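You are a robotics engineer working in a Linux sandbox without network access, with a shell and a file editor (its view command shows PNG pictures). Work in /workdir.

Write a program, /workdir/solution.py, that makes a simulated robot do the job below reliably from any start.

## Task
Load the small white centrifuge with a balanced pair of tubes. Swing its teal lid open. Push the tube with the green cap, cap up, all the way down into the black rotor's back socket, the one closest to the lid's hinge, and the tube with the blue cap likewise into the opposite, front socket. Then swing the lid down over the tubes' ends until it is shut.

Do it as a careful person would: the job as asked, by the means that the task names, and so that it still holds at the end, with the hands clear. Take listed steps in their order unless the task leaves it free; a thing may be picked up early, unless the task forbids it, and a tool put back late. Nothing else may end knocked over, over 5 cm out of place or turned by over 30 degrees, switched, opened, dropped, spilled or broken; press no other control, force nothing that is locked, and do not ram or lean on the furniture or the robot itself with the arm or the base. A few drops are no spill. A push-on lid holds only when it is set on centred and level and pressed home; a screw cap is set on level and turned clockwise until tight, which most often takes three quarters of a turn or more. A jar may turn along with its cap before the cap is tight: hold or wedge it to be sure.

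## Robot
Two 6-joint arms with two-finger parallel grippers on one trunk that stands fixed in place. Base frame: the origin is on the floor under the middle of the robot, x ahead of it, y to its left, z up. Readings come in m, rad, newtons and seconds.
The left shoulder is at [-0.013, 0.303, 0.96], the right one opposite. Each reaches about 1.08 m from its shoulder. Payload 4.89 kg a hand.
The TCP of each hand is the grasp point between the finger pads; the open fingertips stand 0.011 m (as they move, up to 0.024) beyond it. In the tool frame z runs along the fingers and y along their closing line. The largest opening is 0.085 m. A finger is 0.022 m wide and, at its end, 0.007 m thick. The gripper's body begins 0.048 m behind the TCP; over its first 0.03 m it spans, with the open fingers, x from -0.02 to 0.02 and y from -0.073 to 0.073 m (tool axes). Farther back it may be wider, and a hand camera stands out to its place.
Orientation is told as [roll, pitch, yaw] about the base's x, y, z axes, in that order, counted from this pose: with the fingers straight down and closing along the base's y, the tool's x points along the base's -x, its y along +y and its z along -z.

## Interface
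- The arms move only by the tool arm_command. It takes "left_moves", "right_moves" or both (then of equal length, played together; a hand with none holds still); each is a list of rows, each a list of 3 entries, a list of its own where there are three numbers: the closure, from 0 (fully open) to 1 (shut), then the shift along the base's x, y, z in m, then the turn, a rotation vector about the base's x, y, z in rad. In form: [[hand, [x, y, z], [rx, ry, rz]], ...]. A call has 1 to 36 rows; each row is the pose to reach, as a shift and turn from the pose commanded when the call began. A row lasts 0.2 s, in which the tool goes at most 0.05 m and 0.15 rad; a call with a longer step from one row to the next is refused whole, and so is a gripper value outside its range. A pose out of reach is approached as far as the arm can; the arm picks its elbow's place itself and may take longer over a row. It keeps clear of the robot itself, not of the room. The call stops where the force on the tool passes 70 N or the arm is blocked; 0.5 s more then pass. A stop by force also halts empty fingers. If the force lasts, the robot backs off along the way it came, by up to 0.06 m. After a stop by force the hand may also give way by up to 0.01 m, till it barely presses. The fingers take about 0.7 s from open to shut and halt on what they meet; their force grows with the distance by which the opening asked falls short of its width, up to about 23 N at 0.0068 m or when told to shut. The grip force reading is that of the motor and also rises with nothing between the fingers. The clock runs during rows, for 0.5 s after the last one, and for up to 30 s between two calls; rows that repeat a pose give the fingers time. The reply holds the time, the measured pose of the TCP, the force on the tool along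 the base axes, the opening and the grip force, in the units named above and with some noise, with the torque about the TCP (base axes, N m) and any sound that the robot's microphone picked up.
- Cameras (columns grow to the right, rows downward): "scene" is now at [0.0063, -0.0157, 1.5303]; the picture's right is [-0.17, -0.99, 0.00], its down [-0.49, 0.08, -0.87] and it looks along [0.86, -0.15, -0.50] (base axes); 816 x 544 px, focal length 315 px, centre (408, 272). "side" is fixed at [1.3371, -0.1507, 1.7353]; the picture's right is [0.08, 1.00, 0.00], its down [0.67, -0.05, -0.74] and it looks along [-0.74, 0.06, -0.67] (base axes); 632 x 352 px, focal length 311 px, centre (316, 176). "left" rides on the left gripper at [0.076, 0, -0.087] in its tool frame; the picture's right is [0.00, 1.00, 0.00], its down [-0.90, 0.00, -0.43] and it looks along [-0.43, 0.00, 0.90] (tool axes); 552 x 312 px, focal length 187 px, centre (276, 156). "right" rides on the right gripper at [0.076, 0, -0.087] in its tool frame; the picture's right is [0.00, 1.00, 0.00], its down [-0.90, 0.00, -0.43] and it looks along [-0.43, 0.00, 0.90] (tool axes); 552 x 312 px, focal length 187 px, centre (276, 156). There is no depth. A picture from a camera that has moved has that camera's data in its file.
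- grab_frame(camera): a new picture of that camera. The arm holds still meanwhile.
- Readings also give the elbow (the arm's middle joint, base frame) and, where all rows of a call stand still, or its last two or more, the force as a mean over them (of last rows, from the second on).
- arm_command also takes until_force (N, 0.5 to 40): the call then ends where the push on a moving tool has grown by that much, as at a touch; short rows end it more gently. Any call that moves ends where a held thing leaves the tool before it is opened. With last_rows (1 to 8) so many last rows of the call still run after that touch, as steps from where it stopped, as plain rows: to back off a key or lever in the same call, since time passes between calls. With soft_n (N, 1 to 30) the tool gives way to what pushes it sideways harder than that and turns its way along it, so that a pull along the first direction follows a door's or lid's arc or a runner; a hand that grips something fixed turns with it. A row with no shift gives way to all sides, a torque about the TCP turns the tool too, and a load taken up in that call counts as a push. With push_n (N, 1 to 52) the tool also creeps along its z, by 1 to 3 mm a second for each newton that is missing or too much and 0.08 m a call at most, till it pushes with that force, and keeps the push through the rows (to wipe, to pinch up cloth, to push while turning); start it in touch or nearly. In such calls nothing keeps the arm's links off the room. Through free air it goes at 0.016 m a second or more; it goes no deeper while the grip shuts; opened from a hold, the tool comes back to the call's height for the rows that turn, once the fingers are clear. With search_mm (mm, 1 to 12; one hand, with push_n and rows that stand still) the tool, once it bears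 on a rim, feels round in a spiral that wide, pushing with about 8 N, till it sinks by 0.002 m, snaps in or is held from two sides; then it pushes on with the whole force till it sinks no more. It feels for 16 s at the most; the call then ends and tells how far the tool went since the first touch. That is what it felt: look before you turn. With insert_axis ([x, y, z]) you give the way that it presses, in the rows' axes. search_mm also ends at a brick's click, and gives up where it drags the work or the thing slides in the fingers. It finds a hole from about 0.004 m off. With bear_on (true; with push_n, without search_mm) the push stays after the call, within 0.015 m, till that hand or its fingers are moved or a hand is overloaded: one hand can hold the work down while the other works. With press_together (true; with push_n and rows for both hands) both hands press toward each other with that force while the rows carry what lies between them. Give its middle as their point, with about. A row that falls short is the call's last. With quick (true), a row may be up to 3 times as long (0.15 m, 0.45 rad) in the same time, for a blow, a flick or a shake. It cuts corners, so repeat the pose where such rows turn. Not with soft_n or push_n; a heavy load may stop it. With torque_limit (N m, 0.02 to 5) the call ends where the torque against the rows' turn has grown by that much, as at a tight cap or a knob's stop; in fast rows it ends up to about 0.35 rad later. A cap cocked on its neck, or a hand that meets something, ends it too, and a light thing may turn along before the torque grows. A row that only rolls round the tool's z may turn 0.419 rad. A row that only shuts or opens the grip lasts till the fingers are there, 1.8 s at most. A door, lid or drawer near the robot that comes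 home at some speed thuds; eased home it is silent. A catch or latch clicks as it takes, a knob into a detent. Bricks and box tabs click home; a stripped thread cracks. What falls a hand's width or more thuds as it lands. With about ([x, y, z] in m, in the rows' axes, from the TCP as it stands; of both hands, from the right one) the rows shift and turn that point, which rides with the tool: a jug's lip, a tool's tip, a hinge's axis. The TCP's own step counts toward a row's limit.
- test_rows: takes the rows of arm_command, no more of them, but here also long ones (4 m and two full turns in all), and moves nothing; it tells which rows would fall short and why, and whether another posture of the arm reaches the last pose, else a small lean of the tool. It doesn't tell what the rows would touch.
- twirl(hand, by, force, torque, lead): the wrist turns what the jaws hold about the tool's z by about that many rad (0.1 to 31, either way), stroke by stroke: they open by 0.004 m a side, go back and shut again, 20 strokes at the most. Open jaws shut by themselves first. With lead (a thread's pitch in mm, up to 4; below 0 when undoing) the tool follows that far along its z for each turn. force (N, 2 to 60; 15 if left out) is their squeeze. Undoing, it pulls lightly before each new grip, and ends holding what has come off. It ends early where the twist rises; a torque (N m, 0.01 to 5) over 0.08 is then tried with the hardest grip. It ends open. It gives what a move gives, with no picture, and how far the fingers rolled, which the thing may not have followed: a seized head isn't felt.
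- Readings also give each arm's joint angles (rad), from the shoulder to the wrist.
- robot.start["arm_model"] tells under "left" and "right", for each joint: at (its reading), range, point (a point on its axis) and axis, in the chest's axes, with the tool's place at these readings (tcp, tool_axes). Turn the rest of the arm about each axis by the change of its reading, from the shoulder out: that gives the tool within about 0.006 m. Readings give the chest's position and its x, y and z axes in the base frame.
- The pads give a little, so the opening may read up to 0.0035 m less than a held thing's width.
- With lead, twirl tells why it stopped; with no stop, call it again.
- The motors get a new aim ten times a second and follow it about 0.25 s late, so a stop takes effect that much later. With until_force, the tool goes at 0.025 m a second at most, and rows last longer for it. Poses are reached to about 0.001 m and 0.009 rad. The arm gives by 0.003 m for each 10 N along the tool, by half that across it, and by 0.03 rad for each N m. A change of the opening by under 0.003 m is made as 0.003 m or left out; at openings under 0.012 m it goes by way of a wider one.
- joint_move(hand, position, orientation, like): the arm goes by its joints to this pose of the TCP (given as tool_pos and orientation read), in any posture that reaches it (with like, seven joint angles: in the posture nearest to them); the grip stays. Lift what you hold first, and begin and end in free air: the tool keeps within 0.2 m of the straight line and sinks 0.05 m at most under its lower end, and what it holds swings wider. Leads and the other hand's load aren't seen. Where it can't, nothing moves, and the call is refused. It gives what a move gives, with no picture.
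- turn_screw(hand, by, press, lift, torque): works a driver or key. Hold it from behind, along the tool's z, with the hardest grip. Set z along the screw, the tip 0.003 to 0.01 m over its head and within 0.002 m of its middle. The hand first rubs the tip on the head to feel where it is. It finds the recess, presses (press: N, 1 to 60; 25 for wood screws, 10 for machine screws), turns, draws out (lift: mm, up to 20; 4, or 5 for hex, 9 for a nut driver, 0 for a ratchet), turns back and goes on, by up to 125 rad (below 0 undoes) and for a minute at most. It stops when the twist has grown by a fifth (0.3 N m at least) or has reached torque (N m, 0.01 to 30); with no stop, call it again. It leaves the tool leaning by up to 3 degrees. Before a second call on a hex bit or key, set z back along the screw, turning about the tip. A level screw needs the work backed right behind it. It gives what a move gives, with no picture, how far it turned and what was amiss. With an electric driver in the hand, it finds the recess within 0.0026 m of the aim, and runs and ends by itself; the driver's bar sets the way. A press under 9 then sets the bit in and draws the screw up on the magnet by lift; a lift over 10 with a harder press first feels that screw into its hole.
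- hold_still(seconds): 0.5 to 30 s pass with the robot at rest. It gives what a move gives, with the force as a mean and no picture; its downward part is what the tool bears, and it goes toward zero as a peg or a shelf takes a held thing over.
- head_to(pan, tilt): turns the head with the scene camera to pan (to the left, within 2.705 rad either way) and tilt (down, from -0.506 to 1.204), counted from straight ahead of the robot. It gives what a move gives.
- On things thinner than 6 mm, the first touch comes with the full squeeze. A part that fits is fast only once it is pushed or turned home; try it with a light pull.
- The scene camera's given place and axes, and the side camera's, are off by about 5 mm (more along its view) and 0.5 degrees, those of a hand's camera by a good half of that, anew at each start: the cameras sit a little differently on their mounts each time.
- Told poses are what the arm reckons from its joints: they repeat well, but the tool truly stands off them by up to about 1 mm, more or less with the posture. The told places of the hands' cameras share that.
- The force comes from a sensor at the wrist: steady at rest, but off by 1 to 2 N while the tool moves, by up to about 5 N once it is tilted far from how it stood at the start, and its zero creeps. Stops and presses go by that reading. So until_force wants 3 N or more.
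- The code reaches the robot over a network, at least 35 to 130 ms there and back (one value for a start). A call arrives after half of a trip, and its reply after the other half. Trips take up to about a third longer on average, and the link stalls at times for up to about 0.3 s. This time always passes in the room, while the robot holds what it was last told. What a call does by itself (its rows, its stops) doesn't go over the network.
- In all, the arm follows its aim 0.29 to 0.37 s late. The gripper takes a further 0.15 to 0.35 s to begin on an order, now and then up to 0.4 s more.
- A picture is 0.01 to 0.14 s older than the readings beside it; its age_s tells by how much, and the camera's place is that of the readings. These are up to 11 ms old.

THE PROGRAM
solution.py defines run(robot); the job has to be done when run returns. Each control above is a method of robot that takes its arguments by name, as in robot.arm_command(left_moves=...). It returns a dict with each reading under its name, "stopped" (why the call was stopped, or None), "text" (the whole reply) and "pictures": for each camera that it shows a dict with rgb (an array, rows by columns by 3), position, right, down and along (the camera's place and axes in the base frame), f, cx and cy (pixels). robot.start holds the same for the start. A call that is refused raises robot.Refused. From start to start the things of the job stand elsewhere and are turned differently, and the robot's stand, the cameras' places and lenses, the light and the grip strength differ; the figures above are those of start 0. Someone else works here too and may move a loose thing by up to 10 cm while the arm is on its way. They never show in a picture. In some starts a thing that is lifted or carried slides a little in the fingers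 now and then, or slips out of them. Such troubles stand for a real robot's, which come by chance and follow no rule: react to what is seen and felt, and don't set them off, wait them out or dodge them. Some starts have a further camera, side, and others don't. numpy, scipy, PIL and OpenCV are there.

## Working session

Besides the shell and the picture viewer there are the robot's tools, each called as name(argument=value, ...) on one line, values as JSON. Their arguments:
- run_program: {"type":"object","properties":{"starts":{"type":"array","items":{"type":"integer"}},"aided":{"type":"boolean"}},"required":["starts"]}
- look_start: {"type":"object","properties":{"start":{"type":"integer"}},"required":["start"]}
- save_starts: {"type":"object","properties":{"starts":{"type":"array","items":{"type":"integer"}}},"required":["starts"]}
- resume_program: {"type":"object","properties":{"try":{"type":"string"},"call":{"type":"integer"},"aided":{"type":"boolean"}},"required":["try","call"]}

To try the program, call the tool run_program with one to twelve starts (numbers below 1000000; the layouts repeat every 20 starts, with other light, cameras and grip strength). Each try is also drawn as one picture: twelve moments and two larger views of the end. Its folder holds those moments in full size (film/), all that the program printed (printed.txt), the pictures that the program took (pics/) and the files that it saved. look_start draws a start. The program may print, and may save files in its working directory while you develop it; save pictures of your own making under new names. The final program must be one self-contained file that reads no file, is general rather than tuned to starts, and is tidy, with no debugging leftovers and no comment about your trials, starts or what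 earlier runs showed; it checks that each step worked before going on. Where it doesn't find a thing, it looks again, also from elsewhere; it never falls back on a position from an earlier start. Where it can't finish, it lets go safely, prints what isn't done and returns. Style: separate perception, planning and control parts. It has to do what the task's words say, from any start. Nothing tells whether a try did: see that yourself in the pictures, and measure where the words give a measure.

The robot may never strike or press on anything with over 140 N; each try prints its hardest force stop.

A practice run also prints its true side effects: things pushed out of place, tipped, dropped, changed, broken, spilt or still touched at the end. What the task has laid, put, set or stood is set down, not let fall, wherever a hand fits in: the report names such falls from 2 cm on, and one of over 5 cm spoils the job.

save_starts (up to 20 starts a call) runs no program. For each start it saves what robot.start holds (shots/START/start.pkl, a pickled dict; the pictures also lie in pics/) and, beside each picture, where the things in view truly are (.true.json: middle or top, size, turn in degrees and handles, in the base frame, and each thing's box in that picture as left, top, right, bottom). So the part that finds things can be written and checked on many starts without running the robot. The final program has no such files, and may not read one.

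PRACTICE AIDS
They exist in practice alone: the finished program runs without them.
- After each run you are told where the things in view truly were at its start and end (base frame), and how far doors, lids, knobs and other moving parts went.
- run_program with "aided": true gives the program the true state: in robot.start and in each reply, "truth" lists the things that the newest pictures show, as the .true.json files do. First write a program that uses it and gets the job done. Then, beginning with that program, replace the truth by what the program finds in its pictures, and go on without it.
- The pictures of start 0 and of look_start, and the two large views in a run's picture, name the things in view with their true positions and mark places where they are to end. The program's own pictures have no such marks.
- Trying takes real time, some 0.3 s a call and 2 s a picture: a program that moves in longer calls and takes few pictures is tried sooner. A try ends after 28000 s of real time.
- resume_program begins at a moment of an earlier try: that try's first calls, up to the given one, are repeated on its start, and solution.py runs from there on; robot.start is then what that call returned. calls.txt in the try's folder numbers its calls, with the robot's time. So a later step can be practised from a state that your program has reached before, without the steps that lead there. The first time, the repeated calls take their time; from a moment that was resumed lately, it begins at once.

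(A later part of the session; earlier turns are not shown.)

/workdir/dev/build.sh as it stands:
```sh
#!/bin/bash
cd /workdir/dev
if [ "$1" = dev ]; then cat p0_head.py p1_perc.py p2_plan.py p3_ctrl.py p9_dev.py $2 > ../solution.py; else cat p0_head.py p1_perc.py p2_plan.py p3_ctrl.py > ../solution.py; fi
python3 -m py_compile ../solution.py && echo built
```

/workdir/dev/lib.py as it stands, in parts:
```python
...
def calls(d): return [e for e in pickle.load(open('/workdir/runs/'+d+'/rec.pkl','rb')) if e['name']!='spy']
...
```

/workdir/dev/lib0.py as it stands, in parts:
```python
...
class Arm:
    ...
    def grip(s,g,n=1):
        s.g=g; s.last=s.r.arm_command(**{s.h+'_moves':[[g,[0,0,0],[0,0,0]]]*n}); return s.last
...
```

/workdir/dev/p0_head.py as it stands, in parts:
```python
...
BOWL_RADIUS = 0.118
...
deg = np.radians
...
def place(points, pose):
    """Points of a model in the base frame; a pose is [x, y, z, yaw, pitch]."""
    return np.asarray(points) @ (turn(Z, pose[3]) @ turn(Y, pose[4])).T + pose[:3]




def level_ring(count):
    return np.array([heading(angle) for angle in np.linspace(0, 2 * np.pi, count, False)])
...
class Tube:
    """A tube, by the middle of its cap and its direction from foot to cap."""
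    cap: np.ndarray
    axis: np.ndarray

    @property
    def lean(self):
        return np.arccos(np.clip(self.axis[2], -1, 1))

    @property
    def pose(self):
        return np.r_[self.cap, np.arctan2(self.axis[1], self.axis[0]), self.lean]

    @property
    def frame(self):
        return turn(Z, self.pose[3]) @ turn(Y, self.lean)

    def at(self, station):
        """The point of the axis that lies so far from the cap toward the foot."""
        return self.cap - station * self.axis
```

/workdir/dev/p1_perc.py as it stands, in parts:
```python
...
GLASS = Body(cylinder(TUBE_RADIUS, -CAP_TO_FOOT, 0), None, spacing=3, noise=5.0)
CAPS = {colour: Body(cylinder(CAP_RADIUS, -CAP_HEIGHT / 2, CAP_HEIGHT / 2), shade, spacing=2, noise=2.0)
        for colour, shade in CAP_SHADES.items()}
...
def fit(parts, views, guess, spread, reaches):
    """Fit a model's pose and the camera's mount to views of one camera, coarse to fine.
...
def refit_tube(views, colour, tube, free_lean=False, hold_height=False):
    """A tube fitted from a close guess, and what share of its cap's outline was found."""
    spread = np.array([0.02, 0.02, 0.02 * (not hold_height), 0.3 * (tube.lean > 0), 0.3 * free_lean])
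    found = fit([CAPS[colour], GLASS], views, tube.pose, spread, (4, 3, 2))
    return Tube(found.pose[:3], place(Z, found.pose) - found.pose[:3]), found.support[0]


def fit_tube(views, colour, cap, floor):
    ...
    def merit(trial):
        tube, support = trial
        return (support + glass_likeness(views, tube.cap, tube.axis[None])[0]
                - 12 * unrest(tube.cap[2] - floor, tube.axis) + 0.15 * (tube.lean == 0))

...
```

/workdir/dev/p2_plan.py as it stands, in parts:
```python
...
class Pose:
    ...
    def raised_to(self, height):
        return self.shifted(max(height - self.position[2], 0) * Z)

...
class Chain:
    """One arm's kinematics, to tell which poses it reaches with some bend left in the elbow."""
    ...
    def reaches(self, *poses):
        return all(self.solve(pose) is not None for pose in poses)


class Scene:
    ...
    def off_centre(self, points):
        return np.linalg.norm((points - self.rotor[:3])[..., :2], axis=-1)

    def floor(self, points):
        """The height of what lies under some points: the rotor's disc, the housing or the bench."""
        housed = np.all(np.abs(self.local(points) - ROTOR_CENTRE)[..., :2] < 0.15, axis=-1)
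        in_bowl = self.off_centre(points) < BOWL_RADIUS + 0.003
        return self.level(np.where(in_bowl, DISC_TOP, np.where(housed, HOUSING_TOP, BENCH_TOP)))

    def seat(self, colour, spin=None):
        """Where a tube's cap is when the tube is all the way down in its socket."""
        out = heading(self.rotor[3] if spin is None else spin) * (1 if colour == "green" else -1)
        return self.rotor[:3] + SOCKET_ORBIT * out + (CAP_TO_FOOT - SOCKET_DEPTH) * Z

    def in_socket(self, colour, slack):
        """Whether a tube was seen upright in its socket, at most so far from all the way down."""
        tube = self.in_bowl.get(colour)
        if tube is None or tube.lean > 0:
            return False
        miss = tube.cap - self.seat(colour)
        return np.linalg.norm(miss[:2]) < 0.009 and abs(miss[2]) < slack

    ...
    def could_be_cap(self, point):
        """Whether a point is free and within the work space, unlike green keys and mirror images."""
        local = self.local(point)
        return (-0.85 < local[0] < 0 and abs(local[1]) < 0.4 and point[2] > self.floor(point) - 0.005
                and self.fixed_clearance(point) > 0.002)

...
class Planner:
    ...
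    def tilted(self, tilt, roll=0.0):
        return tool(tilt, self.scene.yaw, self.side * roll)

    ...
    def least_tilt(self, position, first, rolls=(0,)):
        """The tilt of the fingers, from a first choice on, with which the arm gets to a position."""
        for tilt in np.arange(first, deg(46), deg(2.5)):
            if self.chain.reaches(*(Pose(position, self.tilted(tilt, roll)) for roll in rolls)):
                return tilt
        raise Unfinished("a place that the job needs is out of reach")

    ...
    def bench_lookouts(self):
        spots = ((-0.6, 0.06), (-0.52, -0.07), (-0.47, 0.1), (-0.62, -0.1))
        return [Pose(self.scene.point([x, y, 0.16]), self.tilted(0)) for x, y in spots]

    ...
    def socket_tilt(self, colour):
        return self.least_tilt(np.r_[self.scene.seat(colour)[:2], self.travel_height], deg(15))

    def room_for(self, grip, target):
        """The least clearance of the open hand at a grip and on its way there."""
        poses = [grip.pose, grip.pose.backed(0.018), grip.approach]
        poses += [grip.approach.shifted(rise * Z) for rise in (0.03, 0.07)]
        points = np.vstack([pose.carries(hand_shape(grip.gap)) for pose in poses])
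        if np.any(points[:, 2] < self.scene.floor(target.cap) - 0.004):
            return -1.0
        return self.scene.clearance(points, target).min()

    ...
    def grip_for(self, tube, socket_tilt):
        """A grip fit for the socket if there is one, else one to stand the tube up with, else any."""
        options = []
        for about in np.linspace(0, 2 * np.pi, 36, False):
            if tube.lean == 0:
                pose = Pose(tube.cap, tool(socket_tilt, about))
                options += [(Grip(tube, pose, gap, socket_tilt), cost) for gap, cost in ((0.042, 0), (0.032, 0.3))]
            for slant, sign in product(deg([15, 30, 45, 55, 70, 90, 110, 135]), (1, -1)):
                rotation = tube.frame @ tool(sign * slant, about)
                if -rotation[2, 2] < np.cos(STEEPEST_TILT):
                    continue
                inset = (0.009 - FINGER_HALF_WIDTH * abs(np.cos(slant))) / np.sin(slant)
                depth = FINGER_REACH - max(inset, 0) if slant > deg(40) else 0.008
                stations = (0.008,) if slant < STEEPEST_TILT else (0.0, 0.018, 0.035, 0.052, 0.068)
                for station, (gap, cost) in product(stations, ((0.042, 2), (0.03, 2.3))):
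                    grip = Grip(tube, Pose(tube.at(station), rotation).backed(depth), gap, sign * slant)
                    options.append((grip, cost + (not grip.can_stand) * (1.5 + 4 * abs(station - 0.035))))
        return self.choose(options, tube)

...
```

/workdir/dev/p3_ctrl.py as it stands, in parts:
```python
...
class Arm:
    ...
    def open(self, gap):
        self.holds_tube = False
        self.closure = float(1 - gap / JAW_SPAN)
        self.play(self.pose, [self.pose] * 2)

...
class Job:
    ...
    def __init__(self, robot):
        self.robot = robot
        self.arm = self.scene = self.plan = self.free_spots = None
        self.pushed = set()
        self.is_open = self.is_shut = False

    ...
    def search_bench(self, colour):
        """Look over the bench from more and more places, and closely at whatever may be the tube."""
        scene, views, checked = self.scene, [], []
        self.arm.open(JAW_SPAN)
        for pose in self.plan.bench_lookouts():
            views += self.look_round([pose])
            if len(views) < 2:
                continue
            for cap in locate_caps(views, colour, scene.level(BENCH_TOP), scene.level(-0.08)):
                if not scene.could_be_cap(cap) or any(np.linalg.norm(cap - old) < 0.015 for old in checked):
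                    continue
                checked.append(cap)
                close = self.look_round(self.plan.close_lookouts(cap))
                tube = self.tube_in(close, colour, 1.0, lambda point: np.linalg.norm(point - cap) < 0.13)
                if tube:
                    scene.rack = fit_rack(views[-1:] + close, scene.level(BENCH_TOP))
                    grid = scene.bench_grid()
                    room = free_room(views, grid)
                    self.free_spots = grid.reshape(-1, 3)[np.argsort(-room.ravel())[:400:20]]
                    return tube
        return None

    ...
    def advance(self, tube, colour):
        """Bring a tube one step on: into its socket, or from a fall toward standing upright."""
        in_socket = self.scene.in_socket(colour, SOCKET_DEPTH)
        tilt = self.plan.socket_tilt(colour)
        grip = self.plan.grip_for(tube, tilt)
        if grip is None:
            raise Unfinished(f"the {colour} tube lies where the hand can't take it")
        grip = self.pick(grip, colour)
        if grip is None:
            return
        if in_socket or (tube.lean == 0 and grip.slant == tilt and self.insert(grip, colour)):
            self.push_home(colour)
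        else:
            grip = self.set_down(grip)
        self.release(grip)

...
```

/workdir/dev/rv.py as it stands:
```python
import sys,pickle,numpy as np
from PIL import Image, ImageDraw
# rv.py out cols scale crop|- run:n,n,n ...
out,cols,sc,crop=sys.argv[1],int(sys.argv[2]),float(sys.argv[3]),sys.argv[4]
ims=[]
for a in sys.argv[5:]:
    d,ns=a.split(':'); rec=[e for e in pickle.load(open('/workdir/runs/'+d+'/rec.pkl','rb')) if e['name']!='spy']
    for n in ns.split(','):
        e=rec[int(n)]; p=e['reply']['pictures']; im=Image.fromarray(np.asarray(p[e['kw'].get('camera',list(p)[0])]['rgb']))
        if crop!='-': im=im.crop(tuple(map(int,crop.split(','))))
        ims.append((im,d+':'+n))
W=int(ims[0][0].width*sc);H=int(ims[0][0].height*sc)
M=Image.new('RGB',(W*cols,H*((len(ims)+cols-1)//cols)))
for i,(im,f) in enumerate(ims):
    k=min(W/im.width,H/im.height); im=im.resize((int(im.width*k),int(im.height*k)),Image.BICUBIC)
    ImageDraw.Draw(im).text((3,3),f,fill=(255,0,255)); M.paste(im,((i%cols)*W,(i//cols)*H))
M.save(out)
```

View /workdir/runs/009_start2/film.png

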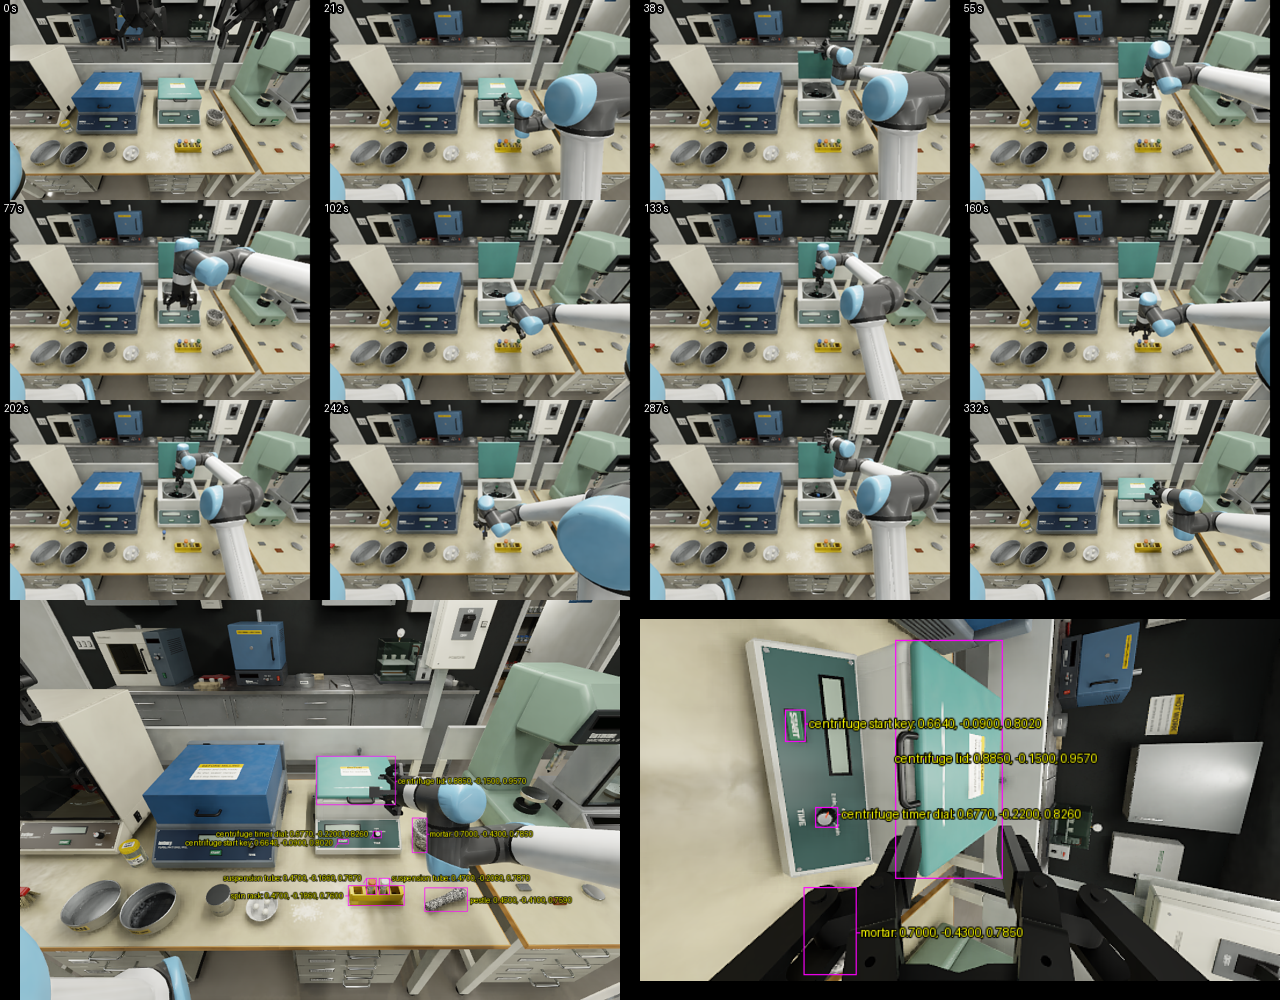

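```bash
cd /workdir/dev && python3 rs.py ../runs/009_start2 0 | cut -c1-190 | grep -v "look right" | sed -n '1,40p;75,200p'; python3 rv.py /tmp/m.png 3 1 - 009_start14:43,45,47
```

```text
      spy spot_lid [] [ 1.0376 -0.1436  0.9559  0.0096  0.    ] dt 0.0
1 3 find_centrifuge/move l 10 [0.3301 0.42   1.4   ] F [ 0.7 -0.1  0.7] w 0.0853  
2 6 find_centrifuge/look_from/move r 15 [ 0.6318 -0.1472  1.0464] F [-0.4 -0.5  0.9] w 0.0853  
4 10 find_centrifuge/look_from/move r 14 [ 0.663  -0.1478  1.1023] F [-0.1 -0.1  0.1] w 0.0853  
6 14 find_centrifuge/look_from/move r 14 [ 0.6317 -0.1475  1.0463] F [ 0.2 -0.3  1.2] w 0.0853  
      spy fit_shut_lid [] [ 1.0457 -0.1505  0.9581 -0.0003  0.    ] [0.96 1.  ] [ 0.9 -0.1  3.7 -0.  -1.2 -0.5] dt 0.1
8 16 open_lid/take_handle/open r 2 [ 0.6317 -0.1474  1.0462] F [ 0.6 -0.2  1.3] w 0.0335  
9 18 open_lid/take_handle/move r 8 [ 0.665  -0.1614  0.9797] F [ 0.7 -0.9  2. ] w 0.0335  
10 21 open_lid/take_handle/feel r 9 [ 0.6984 -0.152   0.9605] F [ 0.7 -0.7  1.5] w 0.0335  
11 23 open_lid/take_handle/close/open r 2 [ 0.6981 -0.1518  0.9595] F [-0.9 -0.9  1.8] w 0.0095  
12 24 open_lid/swing_to/swing_by r 3 [ 0.6985 -0.152   0.9749] F [-1.7 -1.7 -1.2] w 0.0095  
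13 25 open_lid/swing_to/swing_by r 3 [ 0.699  -0.1518  0.988 ] F [-2.5 -1.1 -5. ] w 0.0095  
14 27 open_lid/swing_to/swing_by r 3 [ 0.7003 -0.1519  1.0032] F [-4.1 -1.7 -4.8] w 0.0095  
15 28 open_lid/swing_to/swing_by r 3 [ 0.7076 -0.1521  1.0445] F [-3.6 -0.7 -3.5] w 0.0095  
16 29 open_lid/swing_to/swing_by r 3 [ 0.7209 -0.1521  1.0848] F [-4.1 -1.1 -3.3] w 0.0095  
17 31 open_lid/swing_to/swing_by r 3 [ 0.7384 -0.152   1.1219] F [-3.6  0.1 -3.6] w 0.0095  
18 32 open_lid/swing_to/swing_by r 3 [ 0.7611 -0.1518  1.1578] F [-3.4  0.  -2.3] w 0.0095  
19 33 open_lid/swing_to/swing_by r 3 [ 0.7871 -0.152   1.1898] F [-2.4 -0.4 -3.5] w 0.0095  
20 35 open_lid/swing_to/swing_by r 3 [ 0.8175 -0.1522  1.2187] F [-2.6 -1.2 -2.7] w 0.0095  
21 36 open_lid/swing_to/swing_by r 3 [ 0.8516 -0.152   1.2441] F [-2.4 -0.4 -2.3] w 0.0095  
22 38 open_lid/swing_to/swing_by r 3 [ 0.888  -0.1521  1.2647] F [-1.7  0.2 -3.3] w 0.0095  
23 39 open_lid/swing_to/swing_by r 3 [ 0.9262 -0.1522  1.2804] F [-1.6 -0.2 -4.1] w 0.0095  
24 40 open_lid/swing_to/swing_by r 3 [ 0.9663 -0.1521  1.2917] F [-1.5 -1.5 -5.6] w 0.0095  
25 42 open_lid/swing_to/swing_by r 3 [ 1.0082 -0.1523  1.2977] F [-1.7 -1.4 -8.9] w 0.0095  
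26 43 open_lid/swing_to/swing_by r 3 [ 1.0285 -0.1523  1.2988] F [-1.6 -0.8 -9.6] w 0.0095  
27 45 open_lid/leave_handle/open r 2 [ 1.0286 -0.1523  1.2989] F [ 1.7 -1.2  2. ] w 0.0245  
28 47 open_lid/leave_handle/move r 6 [ 0.9423 -0.1754  1.305 ] F [ 2.1 -1.1  2.1] w 0.0245  
29 49 open_lid/check_lid/look_from/move r 4 [ 0.9026 -0.1853  1.3878] F [ 2.1 -1.3  1.8] w 0.0245  
31 50 open_lid/check_lid/look_from/move r 4 [ 0.942  -0.1756  1.3056] F [ 2.  -1.3  2.3] w 0.0245  
      spy lid_angle [] 1.543 dt 0.2
33 55 open_lid/move r 16 [ 0.6341 -0.1507  1.128 ] F [ 0.5 -0.3  0.7] w 0.0245  
34 57 load_tubes/inspect_rotor/open r 2 [ 0.6342 -0.1508  1.1279] F [0.5 0.  0.8] w 0.0853  
35 63 load_tubes/inspect_rotor/look_round/look_from/move r 26 [ 0.8699 -0.1501  1.0013] F [0.4 0.2 1.1] w 0.0853  
37 67 load_tubes/inspect_rotor/look_round/look_from/move r 17 [ 0.8706 -0.1501  1.0012] F [-0.5 -0.3  0.4] w 0.0853  
39 71 load_tubes/inspect_rotor/look_round/look_from/move r 17 [ 0.8711 -0.1504  1.0014] F [-0.2 -0.4  0.7] w 0.0853  
      spy fit_rotor [] [ 0.8804 -0.1505  0.8896 -0.0007 -0.    ] [0.98] [ 0.9  0.   4.7 -0.7 -1.4 -0.5] dt 0.2
41 73 load_tubes/search_bench/open r 2 [ 0.8711 -0.1505  1.0013] F [-0.4 -0.3  0.4] w 0.0853  
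42 78 load_tubes/search_bench/look_round/look_from/move r 20 [ 0.4457 -0.0902  1.1179] F [ 0.2 -0.4  0.5] w 0.0853  
44 80 load_tubes/search_bench/look_round/look_from/move r 8 [ 0.5258 -0.2211  1.1179] F [-0.2  0.4  0.4] w 0.0853  
46 85 load_tubes/search_bench/look_round/look_from/move r 21 [ 0.4711 -0.2482  0.9035] F [-0.2  0.   1.3] w 0.0853  
84 175 load_tubes/advance/pick/feel r 6 [ 0.4684 -0.1147  0.8776] F [ 0.6 -0.2  0.3] w 0.0415  
      spy refit_tube ['blue'] cap [ 0.4704 -0.1253  0.8241] axis [ 0. -0.  1.] 0.812 dt 0.0
86 178 load_tubes/advance/pick/feel r 13 [ 0.4709 -0.1236  0.8233] F [-0.1 -0.1  0.4] w 0.0415  
87 181 load_tubes/advance/pick/close/open r 2 [ 0.4708 -0.1236  0.8234] F [0.  0.  0.4] w 0.0220  
      spy put_down [] at [ 0.5433 -0.0301  0.8185] z [ 0.26  0.   -0.97] x [-0.97  0.   -0.26] gap 0.042 slant 15 dt 0.0
88 187 load_tubes/advance/set_down/move r 26 [ 0.5437 -0.0306  0.858 ] F [-0.1 -0.4  0.7] w 0.0220  
89 189 load_tubes/advance/set_down/feel r 12 [ 0.5431 -0.0303  0.8183] F [ 0.3 -0.6  1.3] w 0.0220 stopped in row 10 (right hand): the force on the tool change 
90 191 load_tubes/advance/release/open r 2 [ 0.543  -0.0303  0.8183] F [ 0.1 -0.6  0.9] w 0.0415  
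91 193 load_tubes/advance/release/move r 6 [ 0.5342 -0.0305  0.872 ] F [-0.1  0.2  0.9] w 0.0415  
92 194 load_tubes/advance/release/move r 4 [ 0.5341 -0.0307  0.9942] F [-0.2  0.1  0.4] w 0.0415  
93 196 load_tubes/inspect_rotor/open r 2 [ 0.534  -0.0306  0.9943] F [-0.3  0.1  0.4] w 0.0848  
94 202 load_tubes/inspect_rotor/look_round/look_from/move r 28 [ 0.8708 -0.1504  1.0012] F [-0.5 -0.3  0.5] w 0.0848  
96 207 load_tubes/inspect_rotor/look_round/look_from/move r 17 [ 0.8707 -0.1503  1.0007] F [-0.3 -0.3  0.5] w 0.0848  
98 211 load_tubes/inspect_rotor/look_round/look_from/move r 17 [ 0.8706 -0.1504  1.0013] F [ 0.3 -0.4  0.5] w 0.0848  
      spy fit_rotor [] [ 0.8803 -0.1505  0.8895 -0.0059  0.    ] [0.92] [ 0.8 -0.   5.  -0.4 -1.8 -0.6] dt 0.3
      spy fit_tube ['green'] cap [ 0.9414 -0.1516  0.9283] axis [-0.  0.  1.] 1.679 dt 0.3
100 213 load_tubes/search_bench/open r 2 [ 0.8707 -0.1505  1.0014] F [ 0.2 -0.3  0.4] w 0.0848  
101 217 load_tubes/search_bench/look_round/look_from/move r 20 [ 0.4455 -0.0905  1.1177] F [0.3 0.  0.1] w 0.0848  
103 220 load_tubes/search_bench/look_round/look_from/move r 8 [ 0.5258 -0.2204  1.1182] F [-0.4 -0.3  0.1] w 0.0848  
105 226 load_tubes/search_bench/look_round/look_from/move r 24 [ 0.5472 -0.0288  0.8911] F [-0.2  0.   0.8] w 0.0848  
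107 229 load_tubes/search_bench/look_round/look_from/move r 14 [ 0.5473 -0.0287  0.8914] F [-0.4 -0.2  0.8] w 0.0848  
109 233 load_tubes/search_bench/look_round/look_from/move r 14 [ 0.5469 -0.0288  0.8913] F [-0.2 -0.3  0.7] w 0.0848  
      spy fit_tube ['blue'] cap [ 0.544  -0.0308  0.8188] axis [0. 0. 1.] 1.71 dt 0.3
      spy fit_rack [] [ 0.4705 -0.1865  0.7393  1.5674  0.    ] dt 0.1
      spy grip_for [] at [ 0.544  -0.0308  0.8188] z [ 0.26  0.   -0.97] x [-0.97  0.   -0.26] gap 0.042 slant 15 dt 0.1
111 235 load_tubes/advance/pick/open r 2 [ 0.5469 -0.0287  0.8914] F [0.1 0.  0.7] w 0.0420  
112 240 load_tubes/advance/pick/move r 22 [ 0.5348 -0.0306  0.9008] F [ 0.  -0.3  0.8] w 0.0420  
113 242 load_tubes/advance/pick/feel r 7 [ 0.5347 -0.0309  0.8725] F [-0.3 -0.1  1.4] w 0.0420  
      spy refit_tube ['blue'] cap [ 0.5439 -0.0307  0.8188] axis [-0.  0.  1.] 1.0 dt 0.0
115 246 load_tubes/advance/pick/feel r 13 [ 0.5443 -0.0306  0.8186] F [ 0.2 -0.3  1. ] w 0.0420  
116 248 load_tubes/advance/pick/close/open r 2 [ 0.5443 -0.0306  0.8185] F [ 0.1 -0.3  1.3] w 0.0220  
117 252 load_tubes/advance/insert/move r 16 [ 0.8188 -0.1501  0.9877] F [-0.5  0.3  1.2] w 0.0220  
118 255 load_tubes/advance/insert/feel r 16 [ 0.819  -0.1498  0.9283] F [-0.1  0.   1.9] w 0.0220 stopped in row 15 (right hand): the force on the tool change 
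119 257 load_tubes/advance/push_home/feel r 10 [ 0.819  -0.15    0.9283] F [-0.8 -0.1  2.5] w 0.0220 stopped in row 4 (right hand): the force on the tool changed 
120 258 load_tubes/advance/release/open r 2 [ 0.819  -0.15    0.9283] F [-0.3 -0.3  1.2] w 0.0415  
121 260 load_tubes/advance/release/move r 6 [ 0.8094 -0.1502  0.9816] F [-0.4 -0.5  0.6] w 0.0415  
122 261 load_tubes/advance/release/move r 2 [ 0.8094 -0.15    0.9942] F [-0.5 -0.2  0.5] w 0.0415  
123 263 load_tubes/inspect_rotor/open r 2 [ 0.8093 -0.15    0.9941] F [-0.5 -0.1  0.6] w 0.0853  
124 268 load_tubes/inspect_rotor/look_round/look_from/move r 22 [ 0.8709 -0.1509  1.0013] F [-0.5 -0.6  1. ] w 0.0853  
126 272 load_tubes/inspect_rotor/look_round/look_from/move r 17 [ 0.8706 -0.1506  1.001 ] F [-0.2 -0.2  1. ] w 0.0853  
128 277 load_tubes/inspect_rotor/look_round/look_from/move r 17 [ 0.8706 -0.1505  1.0011] F [-0.2 -0.3  0.9] w 0.0853  
      spy fit_rotor [] [ 0.8804 -0.1506  0.8893  0.0014  0.    ] [0.86] [ 0.7 -0.   5.1 -0.4 -1.9 -0.7] dt 0.2
      spy fit_tube ['green'] cap [ 0.9417 -0.1512  0.9278] axis [-0.  0.  1.] 1.639 dt 0.2
      spy fit_tube ['blue'] cap [ 0.8186 -0.1503  0.928 ] axis [0. 0. 1.] 1.608 dt 0.2
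130 282 shut_lid/move r 21 [ 0.6338 -0.1502  1.1283] F [ 1.4 -1.   2.4] w 0.0853  
131 285 shut_lid/check_lid/look_from/move r 10 [ 0.9023 -0.1855  1.3877] F [ 1.5 -1.1  2.6] w 0.0853  
133 287 shut_lid/check_lid/look_from/move r 4 [ 0.9421 -0.1748  1.3059] F [ 1.7 -0.9  2.2] w 0.0853  
      spy lid_angle [] 1.548 dt 0.2
135 289 shut_lid/take_handle/open r 2 [ 0.9422 -0.1748  1.3056] F [ 1.7 -1.2  2. ] w 0.0245  
136 290 shut_lid/take_handle/move r 4 [ 0.9901 -0.1627  1.3026] F [ 1.4 -1.4  2.1] w 0.0245  
137 293 shut_lid/take_handle/feel r 9 [ 1.0279 -0.1515  1.3024] F [ 2.  -1.2  2.3] w 0.0245  
138 295 shut_lid/take_handle/close/open r 2 [ 1.0285 -0.1515  1.2988] F [ 0.9 -1.  -1.3] w 0.0100  
139 296 shut_lid/swing_to/swing_by r 3 [ 0.9886 -0.1512  1.2955] F [ 6.4  0.5 -0.9] w 0.0095  
140 298 shut_lid/swing_to/swing_by r 3 [ 0.9474 -0.151   1.2874] F [7.4 2.7 1.3] w 0.0095  
141 299 shut_lid/swing_to/swing_by r 3 [ 0.9074 -0.1509  1.2745] F [7.4 1.1 2.2] w 0.0095  
142 300 shut_lid/swing_to/swing_by r 3 [ 0.8698 -0.1513  1.2576] F [6.3 1.6 2. ] w 0.0095  
143 302 shut_lid/swing_to/swing_by r 3 [ 0.8342 -0.1512  1.236 ] F [3.8 1.8 2.6] w 0.0095  
144 303 shut_lid/swing_to/swing_by r 3 [ 0.8008 -0.151   1.21  ] F [2.  2.2 4.9] w 0.0100  
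145 304 shut_lid/swing_to/swing_by r 3 [ 0.7723 -0.1511  1.1805] F [-1.3  3.   6.7] w 0.0095  
146 306 shut_lid/swing_to/swing_by r 3 [ 0.7474 -0.151   1.1465] F [-1.2  0.8  6.1] w 0.0095  
147 307 shut_lid/swing_to/swing_by r 3 [ 0.7276 -0.151   1.1095] F [-1.9  0.   5.4] w 0.0095  
148 308 shut_lid/swing_to/swing_by r 3 [ 0.7122 -0.1512  1.0705] F [-3.5 -0.2  5.4] w 0.0095  
149 310 shut_lid/swing_to/swing_by r 3 [ 0.7019 -0.1511  1.0296] F [-2.7 -0.7  4.2] w 0.0095  
150 311 shut_lid/swing_to/swing_by r 3 [ 0.6968 -0.1509  0.988 ] F [-3.8 -0.2  3.8] w 0.0095  
151 312 shut_lid/swing_to/swing_by r 3 [ 0.6963 -0.151   0.9763] F [-3.7 -0.5  3.4] w 0.0095  
152 314 shut_lid/press_home/swing_by r 3 [ 0.6964 -0.151   0.9744] F [-2.5  0.6  8.2] w 0.0095  
153 315 shut_lid/press_home/swing_by r 3 [ 0.6962 -0.1512  0.9727] F [-1.8 -0.4 12.9] w 0.0095  
154 316 shut_lid/press_home/swing_by r 3 [ 0.696  -0.151   0.9707] F [-1.9  0.  17.4] w 0.0095  
155 318 shut_lid/press_home/swing_by r 3 [ 0.6963 -0.1508  0.9662] F [-2.   0.1 16.8] w 0.0095  
156 319 shut_lid/press_home/swing_by r 3 [ 0.6964 -0.151   0.9616] F [-1.8 -0.2 17.2] w 0.0095  click
157 321 shut_lid/leave_handle/open r 2 [ 0.6963 -0.1511  0.9614] F [ 0.4 -1.1  2.6] w 0.0345  
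158 323 shut_lid/leave_handle/move r 6 [ 0.6213 -0.1746  0.9943] F [ 0.8 -0.7  2.1] w 0.0345  
159 325 shut_lid/check_lid/look_from/move r 4 [ 0.5895 -0.1857  1.1044] F [ 0.8 -0.7  1.8] w 0.0345  
161 326 shut_lid/check_lid/look_from/move r 4 [ 0.6232 -0.1745  1.0051] F [ 0.  -0.3  2.6] w 0.0345  
      spy lid_angle [] -0.008 dt 0.2
163 328 let_go/open r 2 [ 0.6231 -0.1745  1.0052] F [ 0.2 -0.2  2.5] w 0.0445  
164 331 let_go/feel r 9 [ 0.5896 -0.1848  1.0245] F [ 0.5 -0.7  2.1] w 0.0445  
165 332 let_go/move r 3 [ 0.5893 -0.1847  1.1042] F [ 0.8 -1.1  1.5] w 0.0445  
```

View /tmp/m.png

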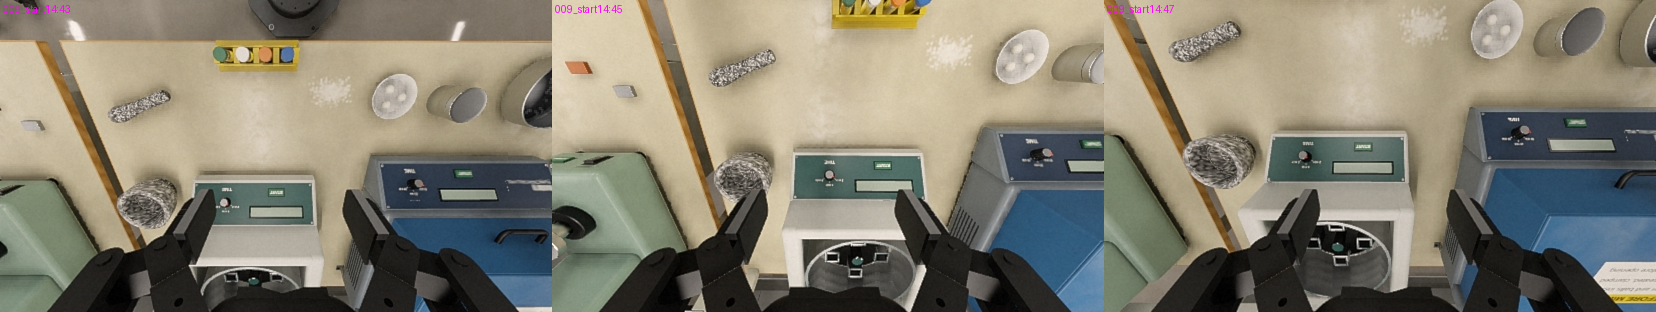

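```bash
cd /workdir/dev && cat > t9.py <<'E'
from lib import *
rec=calls('009_start14')
for n in range(46,53):
    e=rec[n]; r=e['reply']
    if e['name']!='arm_command': continue
    print(n,r['right_tool_pos'],r['right_orientation'],r['right_joint angles'],e['kw']['right_moves'][-1])
    print(r['text'][:600] if n in(48,51) else '')
ch=Chain(rec[0]['reply'],'right'); print(ch.low,ch.high,ch.rest)
E
python3 t9.py
```

```text
46 [0.5741, -0.0491, 1.1173] [0.0, 0.0, -0.002] [0.412, 0.304, 0.0, 1.283, 1.587, 1.571, 0.414] [0.0, [0.04998150390901679, 0.17007698284607037, 5.995911333878112e-05], [0.00400368221358355, 0.0019926132497894294, 0.0003136526347562476]]

48 [0.8997, -0.1559, 1.0546] [0.091, -0.014, -1.396] [0.155, 1.145, 0.0, 0.031, 1.267, 1.583, 1.55] [0.0, [0.33258961508560003, -0.10851406866473035, -0.1413400409295572], [0.06078445264801565, -0.07271214140222967, -1.3950059350872697]]
clock: 85.7
left_tool_pos: [0.3297, 0.4196, 1.3997]
left_orientation: [0.0, 0.0, -0.002]
left_force: [0.3, -0.3, -0.1]
left_ft_torque: [0.06, 0.01, -0.02]
left_gripper_width: 0.0851
left_gripper_force: 0.1
left_joint angles: [-0.518, -0.335, 0.0, 1.11, 0.773, 1.571, -0.518]
left_elbow: [-0.058, 0.3449, 1.361]
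right_tool_pos: [0.8997, -0.1559, 1.0546]
right_orientation: [0.091, -0.014, -1.396]
right_force: [-0.9, 0.1, -0.2]
right_ft_torque: [-0.02, -0.12, -0.02]
right_gripper_width: 0.0847
right_gripper_force: 0.1
right_joint angles: [0.155, 1.145, 0.0, 0.031, 1.267, 1.583, 1.55]
right_elbow: [
49 [0.8998, -0.1561, 1.0537] [0.089, -0.014, -1.396] [0.155, 1.145, 0.0, 0.035, 1.269, 1.583, 1.552] [0.003529411764706003, [0.0, 0.0, 0.0], [0.0, 0.0, 0.0]]

50 [0.8966, -0.1573, 1.0632] [0.093, -0.014, -1.396] [0.154, 1.136, 0.0, 0.024, 1.253, 1.583, 1.55] [0.003529411764706003, [-0.0035981259221451456, -6.902782590467726e-05, 0.03983778012148309], [1.0595517541711225e-12, 2.1077161181749356e-14, 9.569995753364348e-14]]

51 [0.8951, -0.1573, 1.0721] [0.101, -0.015, -1.396] [0.155, 1.126, 0.0, 0.026, 1.253, 1.585, 1.55] [0.003529411764706003, [-0.00039812592214505393, 0.0011309721740953294, 0.03975995905266516], [-0.00069556211457968, 0.003938661898200158, -5.5998170586845534e-05]]
clock: 88.9
left_tool_pos: [0.3298, 0.4195, 1.3996]
left_orientation: [0.0, 0.0, 0.0]
left_force: [0.3, -0.2, -0.2]
left_ft_torque: [0.03, 0.04, -0.02]
left_gripper_width: 0.0851
left_gripper_force: 0.0
left_joint angles: [-0.518, -0.335, 0.0, 1.11, 0.773, 1.571, -0.518]
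left_elbow: [-0.058, 0.3449, 1.361]
right_tool_pos: [0.8951, -0.1573, 1.0721]
right_orientation: [0.101, -0.015, -1.396]
right_force: [-0.5, -0.2, -0.1]
right_ft_torque: [0.04, -0.05, -0.03]
right_gripper_width: 0.0847
right_gripper_force: 0.1
right_joint angles: [0.155, 1.126, 0.0, 0.026, 1.253, 1.585, 1.55]
right_elbow: [0.4
52 [0.894, -0.1575, 1.0755] [0.103, -0.016, -1.396] [0.155, 1.124, 0.0, 0.023, 1.248, 1.585, 1.55] [0.003529411764706003, [0.0011018740778548919, 0.0011309721740953294, 0.03085995905266503], [-0.0011019214017379696, 0.011989807477261501, -0.00017399390996166223]]

[-2.9171 -1.6081  0.35   -1.1019 -2.9171 -3.0043] [2.9171 1.9048 2.8123 4.7148 2.9171 3.0043] [ 0.2211 -0.2571  1.1292  0.872   1.5704  0.2239]
```

```bash
cd /workdir/dev && python3 - <<'E'
import re
def sub(f,a,b,n=1):
    s=open(f).read(); assert s.count(a)>=1,(f,a); 
    if n==1: assert s.count(a)==1,(f,a,s.count(a))
    open(f,'w').write(s.replace(a,b))
sub('p0_head.py','''pose[:3]




def level_ring''','''pose[:3]


def level_ring''')
sub('p0_head.py','''    @property
    def pose(self):
        return np.r_[self.cap''','''    @property
    def upright(self):
        return self.lean < deg(1)

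    @property
    def pose(self):
        return np.r_[self.cap''')
sub('p1_perc.py','''0.3 * (tube.lean > 0), 0.3 * free_lean])
    found = fit([CAPS[colour], GLASS], views, tube.pose, spread, (4, 3, 2))
    return Tube(found.pose[:3], place(Z, found.pose) - found.pose[:3]), found.support[0]''','''0.3 * (not tube.upright), 0.3 * free_lean])
    found = fit([CAPS[colour], GLASS], views, tube.pose, spread, (4, 3, 2))
    axis = Z if tube.upright else place(Z, found.pose) - found.pose[:3]
    return Tube(found.pose[:3], axis), found.support[0]''')
sub('p1_perc.py','0.15 * (tube.lean == 0))','0.15 * tube.upright)')
sub('p2_plan.py','if tube is None or tube.lean > 0:','if tube is None or not tube.upright:')
sub('p2_plan.py','            if tube.lean == 0:','            if tube.upright:')
sub('p3_ctrl.py','(tube.lean == 0 and','(tube.upright and')
sub('p2_plan.py','self.scene.floor(target.cap) - 0.004','self.scene.floor(grip.tube.cap) - 0.004')
sub('p2_plan.py','''            if self.chain.reaches(*(Pose(position, self.tilted(tilt, roll)) for roll in rolls)):
                return tilt''','''            poses = [Pose(position, self.tilted(tilt, roll)) for roll in rolls]
            if self.chain.reaches(*poses, *(pose.raised_to(self.travel_height) for pose in poses)):
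                return tilt''')
sub('p2_plan.py','return self.least_tilt(np.r_[self.scene.seat(colour)[:2], self.travel_height], deg(15))','return self.least_tilt(self.scene.seat(colour), deg(15))')
sub('p2_plan.py','spots = ((-0.6, 0.06), (-0.52, -0.07), (-0.47, 0.1), (-0.62, -0.1))','spots = ((-0.63, 0.07), (-0.63, -0.07), (-0.5, -0.1), (-0.5, 0.1))')
sub('p3_ctrl.py','''                if not scene.could_be_cap(cap) or any(np.linalg.norm(cap - old) < 0.015 for old in checked):
                    continue''','''                if not scene.could_be_cap(cap) or scene.off_centre(cap) < BOWL_RADIUS:
                    continue
                if any(np.linalg.norm(cap - old) < 0.015 for old in checked):
                    continue''')
sub('p3_ctrl.py','self.arm = self.scene = self.plan = self.free_spots = None','self.arm = self.scene = self.plan = None\n        self.free_spots = []')
E
./build.sh dev
```

```text
built
```

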